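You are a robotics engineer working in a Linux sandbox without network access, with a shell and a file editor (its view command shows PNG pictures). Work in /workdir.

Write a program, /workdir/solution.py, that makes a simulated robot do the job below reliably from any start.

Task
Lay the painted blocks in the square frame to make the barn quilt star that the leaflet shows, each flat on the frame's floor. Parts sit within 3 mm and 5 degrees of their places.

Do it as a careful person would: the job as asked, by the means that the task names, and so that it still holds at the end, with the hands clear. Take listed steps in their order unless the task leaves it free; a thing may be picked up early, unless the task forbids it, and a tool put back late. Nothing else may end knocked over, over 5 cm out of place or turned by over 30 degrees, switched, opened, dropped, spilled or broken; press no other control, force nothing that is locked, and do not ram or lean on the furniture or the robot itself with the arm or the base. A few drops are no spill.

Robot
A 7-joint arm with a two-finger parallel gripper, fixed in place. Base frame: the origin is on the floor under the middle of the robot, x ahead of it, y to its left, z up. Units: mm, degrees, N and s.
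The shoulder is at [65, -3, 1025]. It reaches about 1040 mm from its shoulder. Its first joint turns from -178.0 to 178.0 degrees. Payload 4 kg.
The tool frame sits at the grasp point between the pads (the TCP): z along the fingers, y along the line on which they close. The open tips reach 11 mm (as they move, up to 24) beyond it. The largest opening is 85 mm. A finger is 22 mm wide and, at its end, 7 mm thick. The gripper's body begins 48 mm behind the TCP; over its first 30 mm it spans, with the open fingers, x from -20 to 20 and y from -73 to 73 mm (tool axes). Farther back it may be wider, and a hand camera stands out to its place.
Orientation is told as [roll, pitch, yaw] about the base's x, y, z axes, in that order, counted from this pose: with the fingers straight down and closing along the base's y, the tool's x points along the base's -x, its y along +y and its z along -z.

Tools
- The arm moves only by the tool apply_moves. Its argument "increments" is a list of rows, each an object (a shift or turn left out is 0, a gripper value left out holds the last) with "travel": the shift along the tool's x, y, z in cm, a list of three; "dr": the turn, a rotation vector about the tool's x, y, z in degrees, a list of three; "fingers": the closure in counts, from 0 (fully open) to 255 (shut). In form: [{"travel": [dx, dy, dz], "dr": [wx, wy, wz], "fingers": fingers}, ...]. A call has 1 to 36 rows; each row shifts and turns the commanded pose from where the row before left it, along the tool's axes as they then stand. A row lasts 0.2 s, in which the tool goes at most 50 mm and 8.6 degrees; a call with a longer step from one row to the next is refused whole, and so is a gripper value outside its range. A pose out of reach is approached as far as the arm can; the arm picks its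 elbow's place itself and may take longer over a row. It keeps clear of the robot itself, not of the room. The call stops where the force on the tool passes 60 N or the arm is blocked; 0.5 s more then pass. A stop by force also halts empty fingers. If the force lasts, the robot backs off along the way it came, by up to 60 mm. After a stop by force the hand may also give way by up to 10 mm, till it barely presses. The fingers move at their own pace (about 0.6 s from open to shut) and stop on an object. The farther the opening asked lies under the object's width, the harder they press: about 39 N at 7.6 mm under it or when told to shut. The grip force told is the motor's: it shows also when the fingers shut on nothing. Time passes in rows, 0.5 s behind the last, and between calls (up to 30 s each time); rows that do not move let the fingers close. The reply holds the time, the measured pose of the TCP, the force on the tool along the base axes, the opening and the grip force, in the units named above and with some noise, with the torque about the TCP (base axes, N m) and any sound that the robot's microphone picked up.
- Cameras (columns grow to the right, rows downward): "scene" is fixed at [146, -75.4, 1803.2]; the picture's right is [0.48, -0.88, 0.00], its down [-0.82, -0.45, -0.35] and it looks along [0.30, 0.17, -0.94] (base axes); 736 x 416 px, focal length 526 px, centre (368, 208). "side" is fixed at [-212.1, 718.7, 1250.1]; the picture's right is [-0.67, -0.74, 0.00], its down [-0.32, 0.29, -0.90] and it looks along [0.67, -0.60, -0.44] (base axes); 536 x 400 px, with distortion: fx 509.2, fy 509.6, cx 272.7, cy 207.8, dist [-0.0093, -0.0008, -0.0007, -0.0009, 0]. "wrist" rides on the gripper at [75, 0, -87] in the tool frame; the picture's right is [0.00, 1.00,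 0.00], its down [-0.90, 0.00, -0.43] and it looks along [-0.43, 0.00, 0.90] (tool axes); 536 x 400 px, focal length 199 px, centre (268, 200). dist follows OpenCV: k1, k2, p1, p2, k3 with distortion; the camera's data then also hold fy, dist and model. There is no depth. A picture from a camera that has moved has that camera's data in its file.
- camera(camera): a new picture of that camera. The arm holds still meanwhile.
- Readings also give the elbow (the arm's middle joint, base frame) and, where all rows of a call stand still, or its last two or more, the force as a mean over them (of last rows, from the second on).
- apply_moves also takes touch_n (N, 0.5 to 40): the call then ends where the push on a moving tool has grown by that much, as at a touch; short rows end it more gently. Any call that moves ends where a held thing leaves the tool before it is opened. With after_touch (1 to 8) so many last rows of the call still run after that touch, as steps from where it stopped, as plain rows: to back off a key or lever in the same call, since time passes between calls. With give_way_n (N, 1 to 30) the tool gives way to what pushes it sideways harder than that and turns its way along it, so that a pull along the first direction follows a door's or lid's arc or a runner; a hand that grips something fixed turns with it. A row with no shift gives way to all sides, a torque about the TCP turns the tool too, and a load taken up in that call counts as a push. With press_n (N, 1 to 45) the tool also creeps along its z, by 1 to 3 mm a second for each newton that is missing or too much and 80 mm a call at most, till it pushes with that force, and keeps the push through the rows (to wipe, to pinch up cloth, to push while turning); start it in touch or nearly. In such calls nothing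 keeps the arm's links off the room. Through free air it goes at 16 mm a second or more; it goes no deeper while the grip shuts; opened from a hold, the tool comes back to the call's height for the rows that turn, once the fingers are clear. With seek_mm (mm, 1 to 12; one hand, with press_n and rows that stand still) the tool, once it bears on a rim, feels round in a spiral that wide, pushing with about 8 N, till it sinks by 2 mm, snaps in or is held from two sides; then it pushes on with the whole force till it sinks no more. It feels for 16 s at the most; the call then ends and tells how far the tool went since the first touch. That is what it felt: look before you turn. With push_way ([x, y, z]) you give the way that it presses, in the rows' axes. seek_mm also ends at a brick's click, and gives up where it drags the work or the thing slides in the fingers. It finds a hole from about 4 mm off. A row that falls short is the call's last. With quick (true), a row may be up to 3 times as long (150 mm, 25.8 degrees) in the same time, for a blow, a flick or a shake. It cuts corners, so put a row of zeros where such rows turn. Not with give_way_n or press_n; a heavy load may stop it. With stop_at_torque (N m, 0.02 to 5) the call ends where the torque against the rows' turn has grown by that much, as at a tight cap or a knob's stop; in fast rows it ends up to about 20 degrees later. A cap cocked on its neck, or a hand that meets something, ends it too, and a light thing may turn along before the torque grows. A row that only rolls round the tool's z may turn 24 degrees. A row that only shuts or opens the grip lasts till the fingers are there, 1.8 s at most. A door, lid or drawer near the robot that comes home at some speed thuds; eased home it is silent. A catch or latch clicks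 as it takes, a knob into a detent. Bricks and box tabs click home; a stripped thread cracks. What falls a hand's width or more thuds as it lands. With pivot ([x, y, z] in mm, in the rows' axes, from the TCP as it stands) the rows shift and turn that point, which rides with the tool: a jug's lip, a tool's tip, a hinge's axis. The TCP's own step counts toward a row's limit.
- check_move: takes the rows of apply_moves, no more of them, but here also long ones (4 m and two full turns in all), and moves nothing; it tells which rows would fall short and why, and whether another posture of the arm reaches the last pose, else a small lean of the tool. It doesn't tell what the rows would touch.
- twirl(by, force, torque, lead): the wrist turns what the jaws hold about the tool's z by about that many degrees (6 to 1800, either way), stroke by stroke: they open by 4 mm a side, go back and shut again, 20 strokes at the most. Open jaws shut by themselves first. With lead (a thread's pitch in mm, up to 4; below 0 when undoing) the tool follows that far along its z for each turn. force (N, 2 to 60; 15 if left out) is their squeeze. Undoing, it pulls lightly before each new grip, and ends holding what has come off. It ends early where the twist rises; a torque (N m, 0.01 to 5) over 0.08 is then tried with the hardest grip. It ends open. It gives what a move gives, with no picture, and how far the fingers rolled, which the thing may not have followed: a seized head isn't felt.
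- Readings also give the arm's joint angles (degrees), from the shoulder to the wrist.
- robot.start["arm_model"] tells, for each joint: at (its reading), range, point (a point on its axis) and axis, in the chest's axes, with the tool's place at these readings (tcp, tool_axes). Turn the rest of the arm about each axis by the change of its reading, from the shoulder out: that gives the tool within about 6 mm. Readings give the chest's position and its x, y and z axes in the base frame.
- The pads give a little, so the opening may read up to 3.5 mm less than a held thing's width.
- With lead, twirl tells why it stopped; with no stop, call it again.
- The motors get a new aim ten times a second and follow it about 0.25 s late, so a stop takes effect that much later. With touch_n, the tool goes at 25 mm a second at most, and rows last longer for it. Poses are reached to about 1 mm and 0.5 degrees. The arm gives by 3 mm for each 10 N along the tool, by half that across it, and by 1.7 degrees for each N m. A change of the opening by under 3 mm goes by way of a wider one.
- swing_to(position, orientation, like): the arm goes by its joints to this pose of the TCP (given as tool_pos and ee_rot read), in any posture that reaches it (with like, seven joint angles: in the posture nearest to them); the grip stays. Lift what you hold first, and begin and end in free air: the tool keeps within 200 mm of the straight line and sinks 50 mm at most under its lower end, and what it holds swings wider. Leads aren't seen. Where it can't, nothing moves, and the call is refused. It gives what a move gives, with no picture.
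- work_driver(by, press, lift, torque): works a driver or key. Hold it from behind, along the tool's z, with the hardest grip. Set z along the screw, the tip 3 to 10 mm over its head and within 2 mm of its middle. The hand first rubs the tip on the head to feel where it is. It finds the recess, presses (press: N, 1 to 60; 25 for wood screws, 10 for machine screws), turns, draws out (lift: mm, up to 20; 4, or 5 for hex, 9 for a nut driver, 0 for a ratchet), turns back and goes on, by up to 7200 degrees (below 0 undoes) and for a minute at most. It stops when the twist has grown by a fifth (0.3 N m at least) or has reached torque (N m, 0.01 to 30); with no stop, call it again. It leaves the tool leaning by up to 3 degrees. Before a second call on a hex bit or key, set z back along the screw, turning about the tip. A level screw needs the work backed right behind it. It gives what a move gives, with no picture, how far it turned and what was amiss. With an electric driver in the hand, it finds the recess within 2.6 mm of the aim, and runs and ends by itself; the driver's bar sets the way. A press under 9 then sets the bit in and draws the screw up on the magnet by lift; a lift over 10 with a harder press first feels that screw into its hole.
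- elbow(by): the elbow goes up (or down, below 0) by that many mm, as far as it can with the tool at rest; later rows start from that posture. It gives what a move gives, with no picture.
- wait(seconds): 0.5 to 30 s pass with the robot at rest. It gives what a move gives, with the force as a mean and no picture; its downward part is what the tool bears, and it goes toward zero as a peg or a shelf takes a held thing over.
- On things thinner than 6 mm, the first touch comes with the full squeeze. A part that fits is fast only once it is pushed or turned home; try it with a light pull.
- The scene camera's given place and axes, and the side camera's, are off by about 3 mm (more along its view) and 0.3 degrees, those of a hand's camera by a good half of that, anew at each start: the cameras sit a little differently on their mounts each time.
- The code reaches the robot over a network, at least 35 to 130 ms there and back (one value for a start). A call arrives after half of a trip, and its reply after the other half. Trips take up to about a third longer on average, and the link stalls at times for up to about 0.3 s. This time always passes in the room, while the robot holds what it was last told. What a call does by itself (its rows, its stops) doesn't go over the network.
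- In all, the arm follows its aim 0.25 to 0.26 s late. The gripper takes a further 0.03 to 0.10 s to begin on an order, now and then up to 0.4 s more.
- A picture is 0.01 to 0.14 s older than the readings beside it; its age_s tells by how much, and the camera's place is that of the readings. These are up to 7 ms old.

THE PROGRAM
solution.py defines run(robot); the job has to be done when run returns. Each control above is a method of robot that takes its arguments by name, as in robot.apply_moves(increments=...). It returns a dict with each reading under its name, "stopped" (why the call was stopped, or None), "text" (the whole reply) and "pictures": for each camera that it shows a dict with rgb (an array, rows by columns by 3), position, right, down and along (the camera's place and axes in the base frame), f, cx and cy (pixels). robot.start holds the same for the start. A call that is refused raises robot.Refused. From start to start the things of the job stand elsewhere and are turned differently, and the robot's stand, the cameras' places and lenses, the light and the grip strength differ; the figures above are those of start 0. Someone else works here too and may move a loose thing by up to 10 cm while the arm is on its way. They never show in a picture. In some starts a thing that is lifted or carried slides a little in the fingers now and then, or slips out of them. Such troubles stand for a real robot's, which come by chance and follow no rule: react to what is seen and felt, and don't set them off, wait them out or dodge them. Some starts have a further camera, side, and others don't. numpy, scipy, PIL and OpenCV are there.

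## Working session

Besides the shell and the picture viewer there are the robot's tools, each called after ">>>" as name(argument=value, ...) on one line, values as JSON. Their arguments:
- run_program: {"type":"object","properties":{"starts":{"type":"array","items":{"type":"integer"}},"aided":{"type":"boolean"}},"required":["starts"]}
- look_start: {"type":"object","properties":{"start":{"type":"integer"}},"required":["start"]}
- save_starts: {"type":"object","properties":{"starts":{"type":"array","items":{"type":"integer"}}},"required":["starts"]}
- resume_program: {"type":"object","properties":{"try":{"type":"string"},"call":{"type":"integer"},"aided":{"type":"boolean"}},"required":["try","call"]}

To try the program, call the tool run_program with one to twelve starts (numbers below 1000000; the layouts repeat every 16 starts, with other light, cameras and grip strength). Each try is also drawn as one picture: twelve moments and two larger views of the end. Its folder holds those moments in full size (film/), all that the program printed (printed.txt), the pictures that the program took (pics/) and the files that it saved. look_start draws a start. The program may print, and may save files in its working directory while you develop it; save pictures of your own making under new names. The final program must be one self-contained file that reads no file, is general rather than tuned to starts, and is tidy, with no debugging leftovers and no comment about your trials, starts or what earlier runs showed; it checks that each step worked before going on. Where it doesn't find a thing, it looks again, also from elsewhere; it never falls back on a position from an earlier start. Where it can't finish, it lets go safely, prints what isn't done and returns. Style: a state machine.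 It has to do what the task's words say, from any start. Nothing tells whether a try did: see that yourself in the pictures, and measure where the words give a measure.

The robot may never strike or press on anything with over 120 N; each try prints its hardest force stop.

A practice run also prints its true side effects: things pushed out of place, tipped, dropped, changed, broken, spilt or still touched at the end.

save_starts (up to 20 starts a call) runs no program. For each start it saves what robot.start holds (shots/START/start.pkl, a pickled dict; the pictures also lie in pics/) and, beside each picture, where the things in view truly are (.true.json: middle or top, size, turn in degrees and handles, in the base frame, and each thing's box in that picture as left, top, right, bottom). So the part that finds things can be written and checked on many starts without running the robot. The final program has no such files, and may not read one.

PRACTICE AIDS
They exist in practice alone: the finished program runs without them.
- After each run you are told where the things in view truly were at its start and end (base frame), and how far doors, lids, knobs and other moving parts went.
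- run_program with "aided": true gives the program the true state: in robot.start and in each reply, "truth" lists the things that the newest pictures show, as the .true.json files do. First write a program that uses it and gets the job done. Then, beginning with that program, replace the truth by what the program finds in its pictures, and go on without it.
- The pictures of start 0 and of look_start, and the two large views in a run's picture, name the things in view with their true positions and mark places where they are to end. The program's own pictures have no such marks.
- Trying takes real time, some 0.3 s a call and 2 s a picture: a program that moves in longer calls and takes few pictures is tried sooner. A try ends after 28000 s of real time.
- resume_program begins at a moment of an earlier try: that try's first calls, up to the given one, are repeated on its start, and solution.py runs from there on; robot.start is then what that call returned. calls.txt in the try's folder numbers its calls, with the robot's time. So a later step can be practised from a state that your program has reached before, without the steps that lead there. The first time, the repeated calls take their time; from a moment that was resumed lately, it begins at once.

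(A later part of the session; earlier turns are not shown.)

```bash
cd /workdir && ls && wc -l src/*.py && cat build.sh && head -30 runs/030_start220/trace.txt
```

```text
build.sh
dev
pics
runs
shots
solution.py
src
start0
v
  102 src/0_head.py
  197 src/1_shapes.py
  258 src/2_vision.py
  154 src/3_arm.py
  376 src/4_scene.py
  188 src/5_plan.py
  686 src/6_job.py
 1961 total
#!/bin/bash
# build.sh final | build.sh [seed [blue cream centre red in-frame]]
cd /workdir; cat src/[0-9]*.py > solution.py
if [ "$1" != final ]; then cat dev/debug.py >> solution.py
echo "DRILL=${DRILL:-0}; INJECT=${1:-0}; INJECT_P={'blu':${2:-0.4},'cre':${3:-0.5},'cen':${4:-0.6},'red':${5:-0.8},'in':${6:-0.5}}" >> solution.py; fi
python -c "import ast;ast.parse(open('solution.py').read())"; wc -l solution.py
0 begin t1261
0 straighten t1261
1    REACH out of reach, approached as far as the arm can: row 2 (row 2: joint 7 at its end (1 is at the shoulder); short by 17.0 mm and 8.0 degrees) [-51.6, 80.2, -103.9, 50.1, 90.9, 102.8, 175.3]
1    EXC Blocked('out of reach')
1    EXC Blocked('out of reach')
1 back_off t1262
2    REACH out of reach, approached as far as the arm can: row 1 (row 1: joint 7 at its end (1 is at the shoulder); short by 7.0 mm and 0.0 degrees) [-51.6, 79.4, -103.9, 49.8, 90.3, 103.3, 175.5]
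3 straighten t1265
5 finish t1274
6 end searches of th=2 steps=4 real 10
```

```bash
cd /workdir && cat src/0_head.py src/1_shapes.py src/3_arm.py
```

```text
"""Lays the painted blocks in the square frame to make the barn quilt star.

A state machine (class Job) follows the leaflet's order: blue corners, cream sides, centre, red points.
Everything is located with the hand camera by fitting prisms of known size to its pictures.
Units are mm, degrees and N; a pose is a 4 x 4 matrix in the base frame.
"""
import collections
import contextlib
import functools
import itertools

import cv2
import numpy as np
from scipy import ndimage
from scipy.spatial import ConvexHull
from scipy.spatial.transform import Rotation

UP = np.array([0.0, 0.0, 1.0])


# ---------------------------------------------------------------- poses

def wrap(angle, period=360.0):
    return (angle + period / 2) % period - period / 2


def pose_of(place=(0, 0, 0), yaw=0.0, tilt=(0, 0, 0)):
    """The pose at a place, turned by yaw about z and then by the rotation vector tilt."""
    pose = np.eye(4)
    pose[:3, :3] = (Rotation.from_rotvec(tilt, degrees=True) * Rotation.from_euler("z", yaw, degrees=True)).as_matrix()
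    pose[:3, 3] = place
    return pose


def inverse(pose):
    return np.linalg.inv(pose)


def apply(pose, points):
    """Points carried by a pose, or by each of a stack of poses."""
    return np.asarray(points, float) @ np.swapaxes(pose[..., :3, :3], -1, -2) + (
        pose[..., None, :3, 3] if pose.ndim > 2 else pose[:3, 3])


def nudged(pose, step):
    """The pose shifted by step[:3] and turned about its origin by step[3:], in base axes; steps may be stacked."""
    step = np.asarray(step, float)
    out = np.broadcast_to(pose, step.shape[:-1] + (4, 4)).copy()
    out[..., :3, :3] = Rotation.from_rotvec(step[..., 3:], degrees=True).as_matrix() @ pose[..., :3, :3]
    out[..., :3, 3] += step[..., :3]
    return out


def difference(to, start):
    """The step that nudges start onto to."""
    turn = Rotation.from_matrix(to[:3, :3] @ start[:3, :3].T).as_rotvec(degrees=True)
    return np.concatenate([to[:3, 3] - start[:3, 3], turn])


def shifted(pose, way):
    return nudged(pose, [*way, 0, 0, 0])


def raised(pose, height):
    return shifted(pose, height * UP)


def backed(pose, distance):
    return pose @ pose_of((0, 0, -distance))


def yaw_and_tilt(pose):
    """The yaw and the tilt from which pose_of makes this pose."""
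    axis = np.cross(UP, pose[:3, 2])
    sine = np.linalg.norm(axis)
    tilt = axis / max(sine, 1e-9) * np.degrees(np.arctan2(sine, pose[2, 2]))
    level = Rotation.from_rotvec(-tilt, degrees=True).as_matrix() @ pose[:3, :3]
    return np.degrees(np.arctan2(level[1, 0], level[0, 0])), tilt


def yaw_of(pose):
    return yaw_and_tilt(pose)[0]


def angle_between(directions, direction):
    return np.degrees(np.arccos(np.clip(directions @ direction, -1, 1)))


def set_down(direction):
    """The least turn that makes a direction point down."""
    pose = np.eye(4)
    pose[:3, :3] = Rotation.align_vectors([-UP], [direction])[0].as_matrix()
    return pose


def norm(vector):
    return np.linalg.norm(vector, axis=-1)


def heading(angle):
    return np.array([np.cos(np.radians(angle)), np.sin(np.radians(angle)), 0.0])


# ---------------------------------------------------------------- shapes

HIDDEN, TABLE, RED, BLUE, YELLOW, WOOD, DARK, PALE = range(8)


def square(side, yaw=0.0):
    return np.array([heading(yaw + 45 + 90 * k)[:2] for k in range(4)]) * side / np.sqrt(2)


def triangle(height):
    """A right-angled triangle: its long side runs along x, its apex points to +y."""
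    return np.array([[height, -height / 2], [0, height / 2], [-height, -height / 2]])


def along_outline(outline, spacing):
    """Points spread along a closed polygon."""
    return np.vstack([np.linspace(a, b, int(np.ceil(norm(b - a) / spacing)), endpoint=False)
                      for a, b in zip(outline, np.roll(outline, -1, axis=0))])


def over_outline(outline, spacing, inset=0.0):
    """Points on a grid within a convex polygon, at least inset from its border."""
    low, high = outline.min(axis=0), outline.max(axis=0)
    axes = [np.linspace(a, b, int((b - a) / spacing) + 2) for a, b in zip(low + inset, high - inset)]
    grid = np.stack(np.meshgrid(*axes), axis=-1).reshape(-1, 2)
    contour = outline.astype(np.float32)
    return grid[[cv2.pointPolygonTest(contour, tuple(point), True) > inset - 0.01 for point in grid]]


def at_height(points, z):
    return np.column_stack([points, np.full(len(points), float(z))])


class Solid:
    """A convex body made of rings of corners, listed counterclockwise and from the bottom up."""

    def __init__(self, rings, colour=DARK, spacing=2.5):
        self.colour = colour
        self.corners = np.vstack(rings)
        self.middle = self.corners.mean(axis=0)
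        size, last = len(rings[0]), len(self.corners) - len(rings[0])
        faces = [list(range(size))[::-1], list(range(last, last + size))]
        faces += [[r + k, r + (k + 1) % size, r + size + (k + 1) % size, r + size + k]
                  for r in range(0, last, size) for k in range(size)]
        a, b, c = (self.corners[[face[k] for face in faces]] for k in range(3))
        self.normals = np.cross(b - a, c - b)
        self.normals /= norm(self.normals)[:, None]
        self.offsets = (self.normals * a).sum(axis=1)
        self.face_middles = np.array([self.corners[face].mean(axis=0) for face in faces])
        meeting = {}
        for number, face in enumerate(faces):
            for ends in zip(face, face[1:] + face[:1]):
                meeting.setdefault(tuple(sorted(ends)), []).append(number)
        self.edges = np.array(list(meeting))
        marks = []
        for (i, j), sides in meeting.items():
            run = self.corners[j] - self.corners[i]
            count = max(1, int(norm(run) / spacing))
            marks += [(self.corners[i] + run * (k + 0.5) / count, run / norm(run), sides) for k in range(count)]
        self.marks, self.mark_runs, self.mark_faces = map(np.array, zip(*marks))

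    def distance(self, points):
        """How far points lie outside the farthest face; below 0 is inside."""
        return (points @ self.normals.T - self.offsets).max(axis=-1)

    def hides(self, eye, points):
        """Whether the body stands between the eye and each point."""
        room = self.offsets + 0.3 - self.normals @ eye
        rate = (points - eye) @ self.normals.T
        crossing = room / np.where(abs(rate) < 1e-9, 1e-9, rate)
        enters = np.where(rate < -1e-9, crossing, 0).max(axis=1)
        leaves = np.where(rate < -1e-9, 1, crossing).min(axis=1)
        return enters < np.minimum(leaves, 1 - 1.5 / norm(points - eye))


def prism(outline, bottom, top, colour=DARK, spacing=2.5):
    return Solid([at_height(outline, bottom), at_height(outline, top)], colour, spacing)


class Kind:
    """A sort of thing, with its origin in its underside.

    tops are points on its upper faces; turns and flips are the rotations that leave it as it was."""

    def __init__(self, name, solids, tops, count=1, yaws=(0,), two_sided=False):
        self.name, self.solids, self.count = name, solids, count
        self.corners = np.vstack([solid.corners for solid in solids])
        self.points = np.vstack([solid.marks for solid in solids] + [self.corners])
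        self.height = self.corners[:, 2].max()
        self.radius = norm(self.corners[:, :2]).max()
        self.turns = [pose_of(yaw=yaw) for yaw in yaws]
        self.flips = [np.eye(4)] + [pose_of((0, 0, self.height), tilt=(0, 180, 0))] * two_sided
        self.surface = np.vstack([self.points, tops])


def block_kind(name, layers, count, yaws=(0,)):
    """A block made of layers (outline, bottom, top, colour); its probes are points that show those colours."""
    solids = [prism(*layer) for layer in layers]
    tops = [at_height(over_outline(outline, 4, 2.5), top) for outline, _, top, _ in layers]
    tops = [top[[all(other.distance(point + UP) > 1.5 for other in solids if other is not solid) for point in top]]
            for top, solid in zip(tops, solids)]
    kind = Kind(name, solids, np.vstack(tops), count, yaws, two_sided=len(layers) == 1)
    probes = [(point, UP, solid.colour) for top, solid in zip(tops, solids) for point in top]
    probes += [(0.65 * mark + 0.35 * solid.face_middles[face], solid.normals[face], solid.colour) for solid in solids
               for mark, faces in zip(solid.marks, solid.mark_faces) for face in faces if face > 1]
    kind.probes, kind.probe_normals, kind.probe_colours = map(np.array, zip(*probes))
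    kind.outline, kind.colour = layers[0][0], solids[-1].colour
    return kind


def on_sheet(points):
    """Points (across, up) of the leaflet's sheet, whose foot runs along y and which leans back toward +x."""
    across, up = np.asarray(points, float).T
    return np.column_stack([up * np.sin(np.radians(SHEET_LEAN)), across, up * np.cos(np.radians(SHEET_LEAN))])


def leaflet_ring(up, depth):
    left, right = on_sheet([(-SHEET_WIDTH / 2, up), (SHEET_WIDTH / 2, up)])
    return np.array([left, left + [depth, 0, 0], right + [depth, 0, 0], right])


UNIT, GAP = 45.0, 1.2
FRAME_OPENING = 4 * UNIT + GAP
FRAME_SIDE, FLOOR_HEIGHT, RIM_HEIGHT, RIM_BEVEL = FRAME_OPENING + 40, 27.0, 34.0, 1.2
SHEET_WIDTH, SHEET_LENGTH, SHEET_LEAN = 420.0, 297.0, 30.0
SHEET = np.array([[-1, 0], [1, 0], [1, 1], [-1, 1]]) * [SHEET_WIDTH / 2, SHEET_LENGTH]
QUARTERS = (0, 90, 180, 270)

FRAME = Kind("frame", [Solid([at_height(square(FRAME_SIDE), 0), at_height(square(FRAME_SIDE), RIM_HEIGHT - RIM_BEVEL),
                              at_height(square(FRAME_SIDE - 2 * RIM_BEVEL), RIM_HEIGHT)], DARK, 5)],
             np.vstack([at_height(over_outline(square(FRAME_OPENING), 6), FLOOR_HEIGHT)]
                       + [at_height(along_outline(square(FRAME_OPENING + 10 * k), 5), RIM_HEIGHT) for k in range(5)]),
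             yaws=QUARTERS)
LEAFLET = Kind("leaflet", [Solid([leaflet_ring(0, 205), leaflet_ring(SHEET_LENGTH, 5)], PALE, 15)],
               on_sheet(over_outline(SHEET, 18)))
CORNER = block_kind("blue square", [(square(43.7), 0, 18, BLUE)], 4, QUARTERS)
SIDE = block_kind("cream triangle", [(triangle(43.3), 0, 18, PALE)], 4)
CENTRE = block_kind("centre block", [(square(88.6), 0, 18, RED), (square(44, 45), 18, 36, YELLOW)], 1, QUARTERS)
POINT = block_kind("red triangle", [(triangle(30.1), 0, 30, RED)], 8)
BLOCKS = (CORNER, SIDE, CENTRE, POINT)


class Thing:
    """Something on the table.

    known says that it is more than a guess; sure that its edges were last found in place, from seen_from mm away."""

    def __init__(self, kind, pose, seen_from=np.inf):
        self.kind, self.pose, self.seen_from = kind, pose, seen_from
        self.known = self.sure = False

    @property
    def place(self):
        return self.pose[:3, 3]

    @property
    def middle(self):
        return apply(self.pose, [0, 0, self.kind.height / 2])

    @property
    def summit(self):
        """The middle of its highest part."""
        corners = apply(self.pose, self.kind.corners)
        return corners[corners[:, 2] > corners[:, 2].max() - 3].mean(axis=0)

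    def distance(self, points):
        local = apply(inverse(self.pose), points)
        return np.min([solid.distance(local) for solid in self.kind.solids], axis=0)


FINGERS_DOWN = np.diag([-1.0, 1.0, -1.0, 1.0])
OPENINGS = [0, 18.4, 25.2, 32.1, 38, 45.4, 52, 65.5, 85]
COUNTS = [255, 200, 180, 160, 140, 120, 100, 60, 0]
TIP_REACH = [23.8, 24.4, 23.9, 23.3, 22.7, 21.7, 20.7, 17.2, 10.7]


def tip_reach(opening):
    """How far the fingertips stand beyond the TCP."""
    return float(np.interp(opening, OPENINGS, TIP_REACH))


def slab(half_width, near, far, z):
    """A rectangle across the tool's z."""
    return at_height([(-half_width, near), (half_width, near), (half_width, far), (-half_width, far)], z)


def gripper_parts(opening):
    """The gripper in the tool frame, as pairs of rectangles that span convex parts."""
    pad, tip = opening / 2, tip_reach(opening)
    finger = [(slab(11, pad, pad + 7, tip), slab(11, pad, pad + 7, tip - 38)),
              (slab(7.5, pad + 5, pad + 14, tip - 6), slab(7.5, pad + 5, pad + 14, tip - 42)),
              (slab(19, pad, pad + 20, tip - 42), slab(20, 8, 30, -70)),
              (slab(14, pad + 10, pad + 20, tip - 44), slab(16, 45, 55 + pad / 2.2, -62))]
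    return finger + [tuple(ring * [1, -1, 1] for ring in part) for part in finger] + [
        (slab(20, -40, 40, -54), slab(38, -45, 45, -80))]


# ---------------------------------------------------------------- the arm

class Slipped(Exception):
    """The held block has left the fingers."""


class Blocked(Exception):
    """The arm could not go where it was sent."""


def hand_pose(place, yaw, tilt=(0, 0, 0)):
    return pose_of(place, yaw, tilt) @ FINGERS_DOWN


def lean_of(hand):
    return angle_between(hand[:3, 2], -UP)


def counts_for(opening):
    return int(round(np.interp(opening, OPENINGS, COUNTS)))


class Arm:
    """Moves the hand through poses and keeps the newest readings."""

    UPPER_ARM, FOREARM, HAND = 421.0, 314.0, 309.5

    def __init__(self, robot):
        self.robot = robot
        start = robot.start
        joints = start["arm_model"]
        points = np.array(joints["point"]) @ np.array(start["chest axes"]) + start["chest position"]
        self.shoulder = np.append(points[0, :2], points[1, 2])
        self.held_width = 0.0
        self.take(start)
        self.aim = self.pose.copy()

    def take(self, reply):
        self.reply = reply
        self.pose = np.eye(4)
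        self.pose[:3, :3] = Rotation.from_euler("xyz", reply["ee_rot"], degrees=True).as_matrix()
        self.pose[:3, 3] = reply["tool_pos"]
        self.pose = self.pose @ FINGERS_DOWN
        self.opening = reply["opening"]
        self.joints = np.array(reply["joint angles"])

    def bearing(self, place):
        """The direction and the distance of a place from the first joint's axis."""
        offset = np.asarray(place)[..., :2] - self.shoulder[:2]
        return np.degrees(np.arctan2(offset[..., 1], offset[..., 0])), norm(offset)

    def twist(self, pose):
        """The last joint's angle at a pose, with the elbow up: 0 has the camera on the far side."""
        return wrap(180 + yaw_of(pose @ FINGERS_DOWN) - self.bearing(pose[:3, 3])[0])

    def facing(self, place, twist, lean=0.0):
        """The hand at a place with this twist, its fingers leaning outward by lean."""
        bearing = self.bearing(place)[0]
        return hand_pose(place, bearing + twist - 180, lean * heading(bearing - 90))

    def stretch(self, pose):
        """The distance from the shoulder to the wrist."""
        return norm(backed(pose, self.HAND)[:3, 3] - self.shoulder)

    def bend(self, pose):
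        """The angle between the forearm and the fingers, with the elbow up."""
        wrist, stretch = backed(pose, self.HAND)[:3, 3], self.stretch(pose)
        cosine = (stretch ** 2 + self.FOREARM ** 2 - self.UPPER_ARM ** 2) / (2 * self.FOREARM * stretch)
        rise = np.arcsin((wrist - self.shoulder)[2] / stretch) - np.arccos(np.clip(cosine, -1, 1))
        return angle_between(np.cos(rise) * heading(self.bearing(wrist)[0]) + np.sin(rise) * UP, pose[:3, 2])

    def leeway(self, pose):
        """By about how many mm a pose keeps within the arm's reach and off the robot's stand."""
        stretch, from_stand = self.stretch(pose), self.bearing(backed(pose, 100)[:3, 3])[1]
        return min(stretch - 265, 725 - stretch, 4 * (106 - self.bend(pose)), from_stand - 225)

    def reaches(self, pose):
        return self.leeway(pose) > 8

    def between(self, start, end, step, turn=8.0):
        """Poses from start to end, the last joint turning the way that stays within its range."""
        (yaw, tilt), (end_yaw, end_tilt) = (yaw_and_tilt(pose @ FINGERS_DOWN) for pose in (start, end))
        swing = wrap(end_yaw - yaw)
        if abs(swing) > 5:
            swing = self.twist(end) - self.twist(start) + self.bearing(end[:3, 3])[0] - self.bearing(start[:3, 3])[0]
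        shift = end[:3, 3] - start[:3, 3]
        count = int(np.ceil(max(norm(shift) / step, (abs(swing) + norm(end_tilt - tilt)) / turn, 1e-6)))
        return [hand_pose(start[:3, 3] + t * shift, yaw + t * swing, tilt + t * (end_tilt - tilt))
                for t in np.arange(1, count + 1) / count]

    def move(self, *targets, step=40.0, opening=None, touch=None, press=None):
        """Goes through the targets. With touch (N) it stops at a contact, and returns whether there was one.

        With press (N) it keeps up that push along the fingers on the way."""
        path = [self.aim]
        for target in targets:
            path += self.between(path[-1], target, step)
        path += [path[-1]] * (0 if touch else 1)
        options = {name: force for name, force in (("touch_n", touch), ("press_n", press)) if force}
        while len(path) > 1:
            leg, path = path[:37], path[36:]
            rows = [self.row(before, after, opening) for before, after in zip(leg, leg[1:])]
            self.take(self.robot.apply_moves(increments=rows, **options))
            why = self.reply["stopped"] or ("out of reach" if "out of reach" in self.reply["text"] else "")
            self.aim = self.pose.copy() if why or press else leg[-1]
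            if "left the tool" in why or self.opening < self.held_width - 8:
                raise Slipped
            if "as much as was asked" in why:
                return True
            if why:
                raise Blocked(why)
        return False

    def row(self, before, after, opening):
        relative = inverse(before) @ after
        row = {"travel": (relative[:3, 3] / 10).tolist(),
               "dr": Rotation.from_matrix(relative[:3, :3]).as_rotvec(degrees=True).tolist()}
        if opening is not None:
            row["fingers"] = counts_for(opening)
        return row

    def settle(self, target, within=0.4, tries=6):
        """Corrects the aim in free air until the readings agree with the target."""
        for _ in range(tries):
            error = difference(target, self.pose)
            if norm(error[:2]) < within and abs(error[2]) < 2 * within and norm(error[3:]) < 1.2 * within:
                break
            self.aim = nudged(self.aim, 0.7 * difference(self.pose, self.aim))
            self.move(target, step=10)

    def fingers(self, opening):
        self.take(self.robot.apply_moves(increments=[{"fingers": counts_for(opening)}]))

    def contorted(self):
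        """Whether the hand stands upright with the elbow or the wrist far from its usual posture."""
        return lean_of(self.aim) < 25 and (abs(self.joints[2]) > 75 or abs(self.joints[4]) > 100)

    def ease_wrist(self):
        """Turns the last joint back if it is close to its end."""
        if abs(self.joints[6]) > 160:
            self.take(self.robot.apply_moves(increments=[{"dr": [0, 0, 20 if self.joints[6] > 0 else -20]}] * 2))
            self.aim = self.pose.copy()

    def unwind(self, poses):
        """Goes by the joints, and into the elbow-up posture, to the first of these poses in free air that allows it."""
        for pose in poses:
            angles = Rotation.from_matrix((pose @ FINGERS_DOWN)[:3, :3]).as_euler("xyz", degrees=True)
            like = np.array([self.bearing(pose[:3, 3])[0], 20, 0, 80, 0, 80, self.twist(pose)])
            with contextlib.suppress(self.robot.Refused):
                self.take(self.robot.swing_to(position=pose[:3, 3].tolist(), orientation=angles.tolist(),
                                              like=like.tolist()))
                self.aim = self.pose.copy()
                return
```

```bash
cd /workdir && cat src/6_job.py
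```

```text
# ---------------------------------------------------------------- the job

class GiveUp(Exception):
    """The job cannot be finished."""


class Job:
    """The state machine: each state is a method that returns the next state."""

    TWIST_LIMIT = 165
    TOUCH = 2.5
    WELL_IN_PLACE, IN_PLACE, NEARLY_IN_PLACE = (1.9, 3.0), (2.3, 3.8), (7.0, 12.0)  # mm and degrees
    DROP_COST = 30
    RETRY_OFFSETS = [(0, 0), (0, 0), (0.6, 0.6), (-0.6, -0.6), (0.6, -0.6), (-0.6, 0.6)]
    # Views from high up: degrees to the left of the frame, the hand's lean and its distance from the robot.
    LEAFLET_VIEWS = [(0, 20, 470), (-15, 25, 500), (15, 25, 500), (0, 10, 400), (-35, 25, 450), (35, 25, 450)]
    TABLE_VIEWS = [(-28, 18, 470), (0, 5, 420), (28, 18, 470), (24, 30, 600), (50, 0, 430), (-24, 30, 600),
                   (-50, 0, 430), (0, 0, 310)]
    FRAME_VIEWS = [(0, 5, 420), (-15, 15, 480), (15, 15, 480), (0, 0, 330)]
    # Views of the frame from close by: the hand's twist, the camera's height and its shift to the side.
    MOUNT_VIEWS = [(130, 215, 0), (75, 175, 90), (20, 150, -90), (-20, 250, 120), (-75, 215, -100), (-130, 175, 0)]

    def __init__(self, robot):
        self.robot, self.arm, self.scene = robot, Arm(robot), Scene()
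        picture = robot.start["pictures"]["wrist"]
        camera, axes = pose_of(picture["position"]), [picture[axis] for axis in ("right", "down", "along")]
        camera[:3, :3] = Rotation.from_matrix(np.transpose(axes)).as_matrix()
        self.mount = inverse(self.arm.pose) @ camera
        self.table_tint = None
        self.slots = star()
        self.slot = self.block = self.goal = None
        self.grip = self.in_hand = None
        self.direct, self.opening = True, 85.0
        self.slid = self.tipped = self.measured = False
        self.tries = collections.Counter()
        self.setbacks = collections.Counter()

    def run(self):
        state = self.begin
        while state:
            try:
                self.count("steps", 2000)
                state = state()
            except Slipped:
                state = self.recover_from_slip
            except (Blocked, self.robot.Refused, ValueError, cv2.error):
                state = self.back_off
            except GiveUp as reason:
                state = self.give_up(reason)

    def count(self, what, limit):
        self.tries[what] += 1
        if self.tries[what] > limit:
            raise GiveUp(f"too many {what}")

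    # ---- looking and travelling

    @property
    def held(self):
        return self.block if self.in_hand is not None else None

    def picture(self):
        picture = self.robot.camera(camera="wrist")["pictures"]["wrist"]
        return View(picture, self.arm.pose, self.arm.opening, self.mount, self.table_tint)

    def look(self):
        """Takes a picture and brings the scene, and the held block's place in the hand, up to date."""
        view = self.picture()
        if self.held:
            self.held.pose = self.arm.pose @ self.in_hand
            self.slid |= self.scene.follow_held(view, self.held)
            self.in_hand = inverse(self.arm.pose) @ self.held.pose
        self.scene.update(view, self.held)
        return view

    def look_from_all_sides(self, point, twists, slant):
        views = []
        for twist in sorted(twists, reverse=bool(self.arm.twist(self.arm.aim) > 0)):
            self.travel(self.looking_at(point, 175, twist, slant), opening=85)
            views.append(self.look())
        return views

    def look_round_frame(self):
        frame = self.scene.frame
        twists = wrap(np.add(QUARTERS, yaw_of(frame.pose) - self.arm.bearing(frame.place)[0])).clip(-155, 155)
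        return self.look_from_all_sides(frame.place + RIM_HEIGHT * UP, twists, 0.6)

    def obstacles(self):
        return Obstacles(self.scene, self.held)

    def hover(self, hand, obstacles=None):
        """The pose raised as far as needed for the hand, and what it holds, to pass over everything there."""
        scene = self.scene
        lowest, radius = lowest_point(hand, 40), max(65, 3 * lean_of(hand))
        if self.held:
            lowest = min(lowest, apply(hand @ self.in_hand, self.held.kind.corners)[:, 2].min())
            radius = max(radius, self.held.kind.radius + 35)
        usual = scene.table + CENTRE.height + FLOOR_HEIGHT * scene.in_frame(hand[:3, 3], radius)
        top = max((obstacles or self.obstacles()).top_near(hand[:3, 3], radius), usual)
        return raised(hand, max(0.0, top + 10 - lowest))

    def travel(self, end, opening=None):
        if self.arm.contorted():
            self.straighten()
        self.fly(end, opening)

    def straighten(self):
        """Takes the hand high up and brings the arm back into its usual posture."""
        arm = self.arm
        bearing = arm.bearing(arm.pose[:3, 3])[0]
        try:
            self.fly(raised(self.overview(bearing, 0, 400), 30))
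        except Blocked:
            if arm.pose[2, 3] < self.scene.table + 180:
                raise
        arm.unwind(raised(self.overview(bearing + aside, 0, distance), 30)
                   for aside in (0, -20, 20, -40, 40) for distance in (400, 340, 460))

    def fly(self, end, opening=None):
        """Goes to a pose, over the things on the table and round the leaflet and the robot's own stand."""
        arm, obstacles = self.arm, self.obstacles()
        straight = [arm.aim] + arm.between(arm.aim, end, 30)
        aside = np.cross(UP, end[:3, 3] - arm.aim[:3, 3])
        aside /= max(norm(aside), 1.0)
        routes = []
        for bend in (0, -60, 60, -120, 120, -180, 180, -260, 260):
            bends = bend * np.sin(np.linspace(0, np.pi, len(straight)))
            route = [self.hover(shifted(pose, aside * size), obstacles) for pose, size in zip(straight, bends)]
            margin = min(min(obstacles.from_leaflet(pose, 85) - 10, arm.leeway(pose) / 2)
                         for pose in route[1:-1] or route)
            routes.append((margin, route))
            if margin > 0:
                break
        arm.move(*max(routes, key=lambda item: item[0])[1], end, opening=opening)

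    def reach_cost(self, hand):
        """What speaks against working at a pose; infinite where the arm cannot."""
        arm = self.arm
        twist, lean = abs(arm.twist(hand)), lean_of(hand)
        if twist + lean > self.TWIST_LIMIT or lean > MOST_LEAN + 3:
            return np.inf
        if not (arm.reaches(hand) and arm.reaches(raised(backed(hand, lean), 45))):
            return np.inf
        return twist / 100 + max(0.0, twist - 130) / 8 + lean / 8

    def looking_at(self, point, height, twist, slant=0.25):
        """A pose within reach from which the camera, at this height over a point, has it in full view."""
        bearing, distance = self.arm.bearing(point)
        obstacles = self.obstacles()
        for short in range(0, 400, 20):
            lean = np.degrees(np.arctan2(short, height))
            hand = self.arm.facing(self.arm.shoulder * [1, 1, 0] + (max(distance, 330) - short) * heading(bearing)
                                   + (point[2] + height - 88) * UP, twist, min(lean, 35))
            hand = hand @ pose_of((slant * height - 75, 0, 0))
            if self.free_to_look(hand, obstacles):
                return hand
        return self.overview(bearing)

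    def free_to_look(self, hand, obstacles):
        return self.arm.reaches(hand) and obstacles.from_leaflet(hand, 85) > 5

    def overview(self, bearing, lean=12.0, distance=450.0):
        """A pose high over the table."""
        return self.arm.facing(self.arm.shoulder + distance * heading(bearing) + 85 * UP, 0, lean)

    # ---- getting ready

    def begin(self):
        arm = self.arm
        arm.move(raised(arm.aim, max(0.0, arm.shoulder[2] + 105 - arm.aim[2, 3])), opening=85)
        arm.unwind([raised(self.overview(25, 0, 400), 20)])
        return self.find_frame

    def find_frame(self):
        scene = self.scene
        for distance, lean in ((450, 12), (380, 0), (500, 22)):
            for bearing in (25, 0, 50, -30, 80, -60, -90, 110):
                self.arm.move(self.overview(bearing, lean, distance))
                view = self.picture()
                scene.find_frame(view)
                if scene.frame:
                    self.table_tint = view.table_tint
                    return self.find_leaflet
        raise GiveUp("the frame was not found")

    def find_leaflet(self):
        scene = self.scene
        bearing = self.arm.bearing(scene.frame.place)[0]
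        for aside, lean, distance in self.LEAFLET_VIEWS:
            self.arm.move(self.overview(bearing + aside, lean, distance))
            view = self.picture()
            scene.find_leaflet(view)
            if scene.leaflet:
                scene.update(view)
                return self.feel_floor
        raise GiveUp("the leaflet was not found")

    def feel_floor(self):
        """Touches the frame's floor, so that all heights are known against the fingertips."""
        self.count("tries to feel the frame's floor", 6)
        arm, scene = self.arm, self.scene
        self.travel(self.looking_at(scene.frame.place, 260, 0), opening=0)
        self.look()
        floor = arm.facing(scene.frame.place + (FLOOR_HEIGHT + tip_reach(0)) * UP, 0)
        self.travel(raised(floor, 22))
        touched = arm.move(raised(floor, -14), step=1.5, touch=self.TOUCH)
        tips = arm.pose[:3, 3] - tip_reach(0) * UP
        arm.move(raised(floor, 90))
        self.look()
        if not (touched and scene.frame.sure and scene.in_frame(tips, -20)):
            return self.feel_floor
        scene.blocks, rise = [], tips[2] - FLOOR_HEIGHT - scene.table
        for thing in scene.things():
            thing.pose = raised(thing.pose, rise)
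        return self.calibrate

    def calibrate(self):
        """Finds how the camera sits on the hand, from views of the frame from all sides."""
        self.count("tries to calibrate the camera", 5)
        scene, views = self.scene, []
        for twist, height, aside in self.MOUNT_VIEWS:
            hand = self.looking_at(scene.frame.place + RIM_HEIGHT * UP, height, twist)
            beside = hand @ pose_of((0, aside, 0))
            self.travel(beside if self.free_to_look(beside, self.obstacles()) else hand, opening=85)
            views.append(self.picture())
        mount, pose, support = fit_mount(scene.frame, views, [scene.leaflet], self.mount)
        if support < 0.55:
            self.travel(self.overview(self.arm.bearing(pose[:3, 3])[0]))
            self.look()
            return self.calibrate
        self.mount, scene.frame.pose, scene.blocks = mount, pose, []
        for view in views:
            scene.update(view)
        return self.survey

    def survey(self):
        """Looks over the table until every block is known, from other places each time round."""
        self.count("searches of the table", 12)
        scene, rounds = self.scene, self.tries["searches of the table"]
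        bearing = self.arm.bearing(scene.frame.place)[0] + (-9, 0, 9)[rounds % 3]
        for number, (aside, lean, distance) in enumerate(self.TABLE_VIEWS):
            self.travel(self.overview(bearing + aside, lean, distance), opening=85)
            self.look()
            if not scene.missing() and (number >= 2 or rounds > 1):
                return self.choose
        guesses = [block for block in scene.blocks if not block.known and block.kind in scene.missing()]
        return self.search_frame if rounds % 2 == 0 and not guesses or rounds % 4 == 0 else self.choose

    def regain_frame(self):
        """Looks from high up for the frame, which is not where it was."""
        self.count("searches for the frame", 12)
        bearing = self.arm.bearing(self.scene.frame.place)[0]
        for aside, lean, distance in self.FRAME_VIEWS:
            self.travel(self.overview(bearing + aside, lean, distance))
            self.look()
            if not self.scene.frame_lost:
                return self.carry if self.held else self.choose
        return self.regain_frame

    # ---- choosing what to move

    def occupant(self, slot, limits):
        scene = self.scene
        return next((block for block in filter(scene.lies_flat, scene.blocks)
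                     if slot.holds(scene.frame, block, *limits)), None)

    def choose(self):
        """Decides what comes next: a block to put right, one to take out of the way or the next one to lay."""
        scene = self.scene
        if scene.frame_lost:
            return self.regain_frame
        laid = {self.occupant(slot, self.NEARLY_IN_PLACE): slot for slot in self.slots}
        laid.pop(None, None)
        self.slot = next((slot for slot in self.slots if slot not in laid.values()), None)
        loose = [block for block in scene.blocks if block not in laid]
        strays = [block for block in loose if scene.in_frame(block.middle, 25)]
        if strays and self.slot:
            return self.choose_among(strays)
        doubtful = [block for block in laid if not block.sure]
        askew = [block for block, slot in laid.items() if not slot.holds(scene.frame, block, *self.limits(block))]
        if self.slot and not askew:
            askew = self.crowding(laid)
        if (doubtful or askew or not self.slot) and not self.measured:
            return self.measure
        if doubtful:
            self.block = doubtful[0]
            return self.examine
        if askew:
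            self.block = min(askew, key=lambda block: self.setbacks[block])
            slot = laid[self.block]
            self.slot, self.goal = slot, slot.nearest(scene.frame, self.block, slot.aim if self.slot else slot.place)
            return self.slide if self.setbacks[self.block] < 3 else self.choose_among([self.block])
        if not self.slot:
            return self.finish
        wanted = self.hemming(laid) or [block for block in loose if block.kind is self.slot.kind]
        return self.choose_among(wanted) if wanted else self.survey

    def limits(self, block):
        """How far off a laid block may be. In the complete star, one that is close to the limit is slid once."""
        return self.IN_PLACE if self.slot or self.setbacks[block] else self.WELL_IN_PLACE

    def beside_slot(self, laid):
        """A block as it is to lie in the next slot, and the laid blocks close beside it, the nearest first."""
        next_block = Thing(self.slot.kind, self.scene.frame.pose @ self.slot.aim)
        points = apply(next_block.pose, next_block.kind.points)
        beside = [block for block in neighbours(self.scene, next_block, next_block.pose) if block in laid]
        return next_block, sorted(beside, key=lambda block: block.distance(points).min())

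    def crowding(self, laid):
        """The laid block that most narrows the next slot, where that has become too tight."""
        next_block, beside = self.beside_slot(laid)
        beside = [block for block in beside if self.setbacks[block] < 2]
< truncated lines 314-384 >
...ne.examine(block, self.look_from_all_sides(block.middle, (-135, -45, 45, 135), 0.6))
        return self.choose if block in scene.blocks or self.setbacks[block.kind] > 3 else self.look_around

    # ---- picking a block up

    def still_there(self):
        return self.block in self.scene.blocks and self.block.sure and not self.scene.frame_lost

    def approach(self):
        """Hovers over the block and makes sure of it and of the grip."""
        self.count("tries to reach a block", 120)
        block, grip = self.block, self.grip
        self.travel(self.hover(backed(block.pose @ grip.hand, 22)), self.opening)
        self.look()
        if not self.still_there():
            return self.look_around
        possible = self.plan(block, self.direct, turn_cost=8) < np.inf
        error = difference(backed(block.pose @ self.grip.hand, 22), self.arm.aim)
        if possible and norm(error[:2]) < 15 and norm(error[3:]) < 20:
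            return self.grasp
        self.setbacks[grip] += 1
        return self.approach if possible else self.choose

    def look_around(self):
        """Looks from higher up at the place where a block was expected."""
        kind, near, views = self.block.kind, self.block.middle, []
        self.setbacks[kind] += 1
        for twist in (0, 110, -110):
            if kind in self.scene.missing():
                self.travel(self.looking_at(near, 290, twist), opening=85)
                views.append(self.look())
        if kind in self.scene.missing() and self.scene.in_frame(near, 60):
            views += self.look_round_frame()
        return self.examine if self.find_fallen(kind, views, near) else self.choose

    def search_frame(self):
        """Looks whether a missing block lies on top of those in the frame."""
        views = self.look_round_frame()
        found = any(self.find_fallen(kind, views, self.scene.frame.place) for kind in BLOCKS)
        return self.examine if found else self.choose

    def find_fallen(self, kind, views, near):
        """Puts a guess from several views in the place of the other guesses of a kind. Returns whether there is one."""
        scene = self.scene
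        if kind not in scene.missing():
            return False
        guesses = [block for block in scene.blocks if not block.known and block.kind is kind]
        scene.blocks = [block for block in scene.blocks if block not in guesses]
        self.block = scene.guess_at(kind, views, near)
        scene.blocks += [] if self.block else guesses
        return self.block is not None

    def grasp(self):
        """Takes the block. The fingers first close only to a little under its width, so as not to shoot it away."""
        arm, block, grip = self.arm, self.block, self.grip
        hand = block.pose @ grip.hand
        self.setbacks.update([block, grip])
        arm.move(self.hover(backed(hand, 22)), backed(hand, 22), opening=self.opening)
        if arm.move(hand, step=4, touch=4):
            return self.miss
        self.look()
        if not self.still_there() or norm(difference(block.pose @ grip.hand, hand)) > 4:
            self.withdraw()
            return self.choose if block in self.scene.blocks else self.look_around
        arm.settle(block.pose @ grip.hand, 0.6, 3)
        self.scene.untouched = False
        for opening in (grip.width - 5, 0):
            arm.fingers(opening)
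            if abs(arm.opening - grip.width) > 3:
                arm.fingers(self.opening)
                return self.miss
        self.in_hand, arm.held_width = inverse(arm.pose) @ block.pose, grip.width
        self.look()
        self.slid = self.tipped = False
        self.measured &= not self.scene.in_frame(block.place, 25)
        arm.move(raised(arm.aim, 22), step=6)
        return self.carry if self.direct else self.put_aside

    def miss(self):
        """Gives up a grasp that did not feel as it should."""
        self.block.known = self.block.sure = self.measured = False
        self.setbacks[self.grip.width] += 2
        self.withdraw()
        return self.examine

    def withdraw(self):
        """Draws the empty fingers back and up, and looks."""
        arm = self.arm
        arm.move(backed(arm.aim, 16), step=4)
        arm.move(backed(arm.aim, 20), self.hover(backed(arm.aim, 34)))
        self.look()

    # ---- laying it down

    def holding(self, pose):
        """The pose of the hand that has the held block at this pose."""
        return pose @ inverse(self.in_hand)

    def held_seat(self):
        """The held block's pose in its slot, if it can be laid as it sits in the fingers, and its drop."""
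        _, pose, drop = self.seat(inverse(self.in_hand), self.grip.width, self.obstacles())
        return None if self.slid else pose, drop

    def carry(self):
        """Brings the block over its slot, wherever the frame now stands."""
        self.count("tries to lay a block", 120)
        if self.scene.frame_lost:
            return self.regain_frame
        seat, _ = self.held_seat()
        if seat is None:
            return self.put_aside
        self.travel(self.hover(self.holding(seat)))
        self.look()
        if self.seat_still_at(seat):
            return self.insert
        self.setbacks[self.block] += 1
        return self.carry if self.setbacks[self.block] % 6 else self.put_aside

    def seat_still_at(self, seat):
        now, _ = self.held_seat()
        return now is not None and norm(difference(now, seat)) < 5 and not self.scene.frame_lost

    def insert(self):
        """Lowers the block to just over the edges round its slot, takes aim anew and lets it down in one go."""
        arm, scene, block = self.arm, self.scene, self.block
        seat, drop = self.held_seat()
        over = min(self.obstacles().top_near(seat[:3, 3], block.kind.radius + 8) - seat[2, 3], CORNER.height) + 3.5
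        offset = [*self.RETRY_OFFSETS[self.setbacks[self.slot] % len(self.RETRY_OFFSETS)], 0, 0, 0, 0]
        self.measured = False
        if not arm.move(self.holding(raised(best_seat(scene, block, seat)[0], over)), step=4, touch=self.TOUCH):
            self.look()
            if self.seat_still_at(seat):
                seat, drop = self.held_seat()
                entry = nudged(best_seat(scene, block, seat)[0], offset)
                end = entry if block.kind is POINT else seat
                arm.settle(self.holding(raised(entry, over)), 0.6, 4)
                arm.move(*[self.holding(raised(pose, height)) for pose, height in
                           ((entry, drop + 4.5), (end, drop + 2), (end, drop or -4))], step=1.3, touch=self.TOUCH)
                if (arm.pose @ self.in_hand)[2, 3] < seat[2, 3] + drop + 4.5:
                    return self.release
        self.setbacks[self.slot] += 1
        arm.move(self.hover(arm.aim), step=6)
        return self.carry if self.setbacks[self.slot] % 4 else self.put_aside

    def release(self):
        """Opens the fingers as far as there is room, draws them back and sees how the block lies."""
        arm, scene, block, obstacles = self.arm, self.scene, self.block, self.obstacles()
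        spare = next((spare for spare in (10, 7) if obstacles.room(arm.pose, self.grip.width + spare) > 2), 4.5)
        pose = arm.pose @ self.in_hand
        block.pose, block.known, block.sure = scene.flattened(pose), pose[2, 2] > 0.95 and not self.tipped, False
        if scene.in_frame(block.place):
            self.setbacks.clear()
        self.in_hand, arm.held_width = None, 0.0
        arm.fingers(self.grip.width + (LET_GO if self.tipped else spare))
        if self.tipped:
            arm.move(drawn_away(arm.aim), step=2.5)
        self.withdraw()
        if not block.known:
            return self.examine
        return self.choose if block in scene.blocks else self.look_around

    def resting_place(self):
        """A free place on the table for the held block, from which it can be laid, and whether it is tipped there."""
        arm, scene, block, obstacles = self.arm, self.scene, self.block, self.obstacles()
        next_grips = [(grip.cost + self.laying_cost(grip, obstacles), grip) for grip in GRIPS[block.kind]
                      if block.kind is self.slot.kind and grip.lean < 1]

        def cost(pose):
            hand = self.holding(pose)
            hands = [raised(hand, 2), raised(drawn_away(hand), 2)] if tipped else [hand]
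            effort = max(map(self.reach_cost, hands)) + abs(arm.twist(hand) - arm.twist(arm.aim)) / 90
            room = min(obstacles.room(hand, self.grip.width + LET_GO) for hand in hands) if effort < np.inf else 0
            if room < 1:
                return np.inf
            flat = scene.flattened(pose)
            afterwards = min([60] + [price + self.reach_cost(flat @ grip.hand) for price, grip in next_grips])
            return effort + 3 * (Obstacles.PLENTY - room) + afterwards

        for _, down, tipped in ways_down(block.kind, inverse(self.in_hand), self.grip.width):
            height = scene.table + (block.kind.corners @ down).max()
            for spot in scene.free_spots(block, arm):
                pose = min((pose_of([*spot, height], yaw) @ set_down(down) for yaw in range(0, 360, 15)), key=cost)
                if cost(pose) < np.inf:
                    return pose, tipped
        raise GiveUp("no free place on the table")

    def put_aside(self):
        """Sets the held block down on a free part of the table."""
        self.count("blocks set aside", 80)
        arm, block = self.arm, self.block
        pose, self.tipped = self.resting_place()
        self.travel(self.hover(self.holding(pose)))
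        self.look()
        if self.obstacles().top_near(pose[:3, 3], block.kind.radius + 3) > self.scene.table:
            return self.put_aside
        arm.move(self.hover(self.holding(pose)), self.holding(raised(pose, 12)), step=12)
        arm.move(self.holding(raised(pose, -8)), step=1.5, touch=self.TOUCH)
        return self.release

    # ---- troubles and the end

    def slide(self):
        """Sets the shut fingertips on a block and slides it to the goal. One on its side may roll over instead."""
        self.count("tries to slide a block into place", 60)
        arm, scene, block, obstacles = self.arm, self.scene, self.block, Obstacles(self.scene, self.block)
        self.setbacks[block] += 1
        shift, top = inverse(block.pose) @ self.goal, block.summit
        hands = [tips_on(top, arm.facing(top, twist, lean))
                 for lean in range(-30, 46, 15) for twist in range(-135, 136, 15)]
        hand = min(hands, key=lambda hand: self.reach_cost(hand) + lean_of(hand) - 2 * obstacles.room(hand, 0))
        if self.reach_cost(hand) == np.inf:
            raise GiveUp(f"a {block.kind.name} lies out of reach")
        self.travel(self.hover(hand), opening=0)
        self.look()
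        if not self.still_there() or norm(block.summit - top) > 4:
            return self.choose
        if not arm.move(raised(hand, 5), step=8, touch=self.TOUCH):
            arm.move(raised(hand, -5), step=1, touch=self.TOUCH)
        pressed = raised(arm.aim, -1.5)
        end = block.pose @ shift @ inverse(block.pose) @ pressed
        if scene.lies_flat(block):
            arm.move(pressed, end, raised(end, 6), step=1, touch=25)
        else:
            arm.move(end, step=1.3, press=3)
        block.known = block.sure = scene.lies_flat(block)
        block.pose = block.pose @ shift
        self.measured = False
        self.withdraw()
        return self.choose if block.known and block in scene.blocks else self.examine

    def make_room(self):
        """Frees a block that the fingers cannot get round: lifts a neighbour away, or slides it toward the open."""
        scene, block = self.scene, self.block
        bottom = apply(block.pose, block.kind.corners)[:, 2].min()
        if bottom < scene.flattened(block.pose)[2, 3] + 12 or self.setbacks[block] > 2:
            beside = sorted(neighbours(scene, block, block.pose), key=lambda other: other.distance(block.middle))
            if any(other.sure and self.plan(other, False) < np.inf for other in beside):
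                return self.approach
        obstacles = Obstacles(scene, block)
        points = np.vstack([obstacles.points, obstacles.leaflet])
        borders = np.vstack([points[points[:, 2] > bottom + 3, :2], scene.table_outline()])

        def openness(way):
            middle = block.middle + way
            awkward = max(abs(self.arm.bearing(middle)[1] - 500) - 220, 0)
            return min(norm(borders - middle[:2]).min(), 80) - awkward

        length = 20 if scene.lies_flat(block) or scene.in_frame(block.middle) else 44
        self.block = block
        self.goal = shifted(block.pose, max((length * heading(angle) for angle in range(0, 360, 30)), key=openness))
        return self.slide

    def recover_from_slip(self):
        self.count("blocks that slipped from the fingers", 25)
        arm, scene, block = self.arm, self.scene, self.block
        if self.held:
            block.pose = scene.flattened(arm.pose @ self.in_hand)
            self.in_hand, arm.held_width, self.measured = None, 0.0, False
            scene.blocks.remove(block)
        arm.move(raised(arm.aim, 50), step=10)
        arm.fingers(85)
        self.look()
        return self.look_around

    def back_off(self):
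        """Gets clear after a step was cut short, and brings the arm back into its usual posture."""
        self.count("stops of the arm", 15)
        arm = self.arm
        self.measured = False
        self.setbacks[self.grip] += 3
        with contextlib.suppress(Blocked):
            arm.move(raised(arm.aim, 60), step=15)
        arm.ease_wrist()
        if not self.tries["searches of the table"]:
            return self.begin
        self.straighten()
        return self.put_aside if self.held else self.choose

    def finish(self):
        self.travel(self.overview(self.arm.bearing(self.scene.frame.place)[0], 0, 380))
        print("The star is laid.")

    def give_up(self, reason):
        """Sets down what is held, takes the hand up and tells what is left to do."""
        arm = self.arm
        with contextlib.suppress(GiveUp, Slipped, Blocked, self.robot.Refused):
            self.tries.clear()
            state = self.put_aside
            while self.held:
                state = state()
        with contextlib.suppress(Slipped, Blocked, self.robot.Refused):
            if self.held:
                arm.move(raised(arm.aim, self.scene.table - arm.aim[2, 3]), step=3, touch=self.TOUCH)
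                arm.held_width = 0.0
                arm.fingers(arm.opening + 10)
            arm.move(raised(arm.aim, 80), step=10)
        left = collections.Counter(slot.kind.name for slot in self.slots if not self.occupant(slot, self.IN_PLACE))
        listed = ", ".join(f"{count} x {name}" for name, count in left.items())
        print(f"Not finished ({reason}). Not in place: {listed or 'unconfirmed'}.")


def run(robot):
    Job(robot).run()
```

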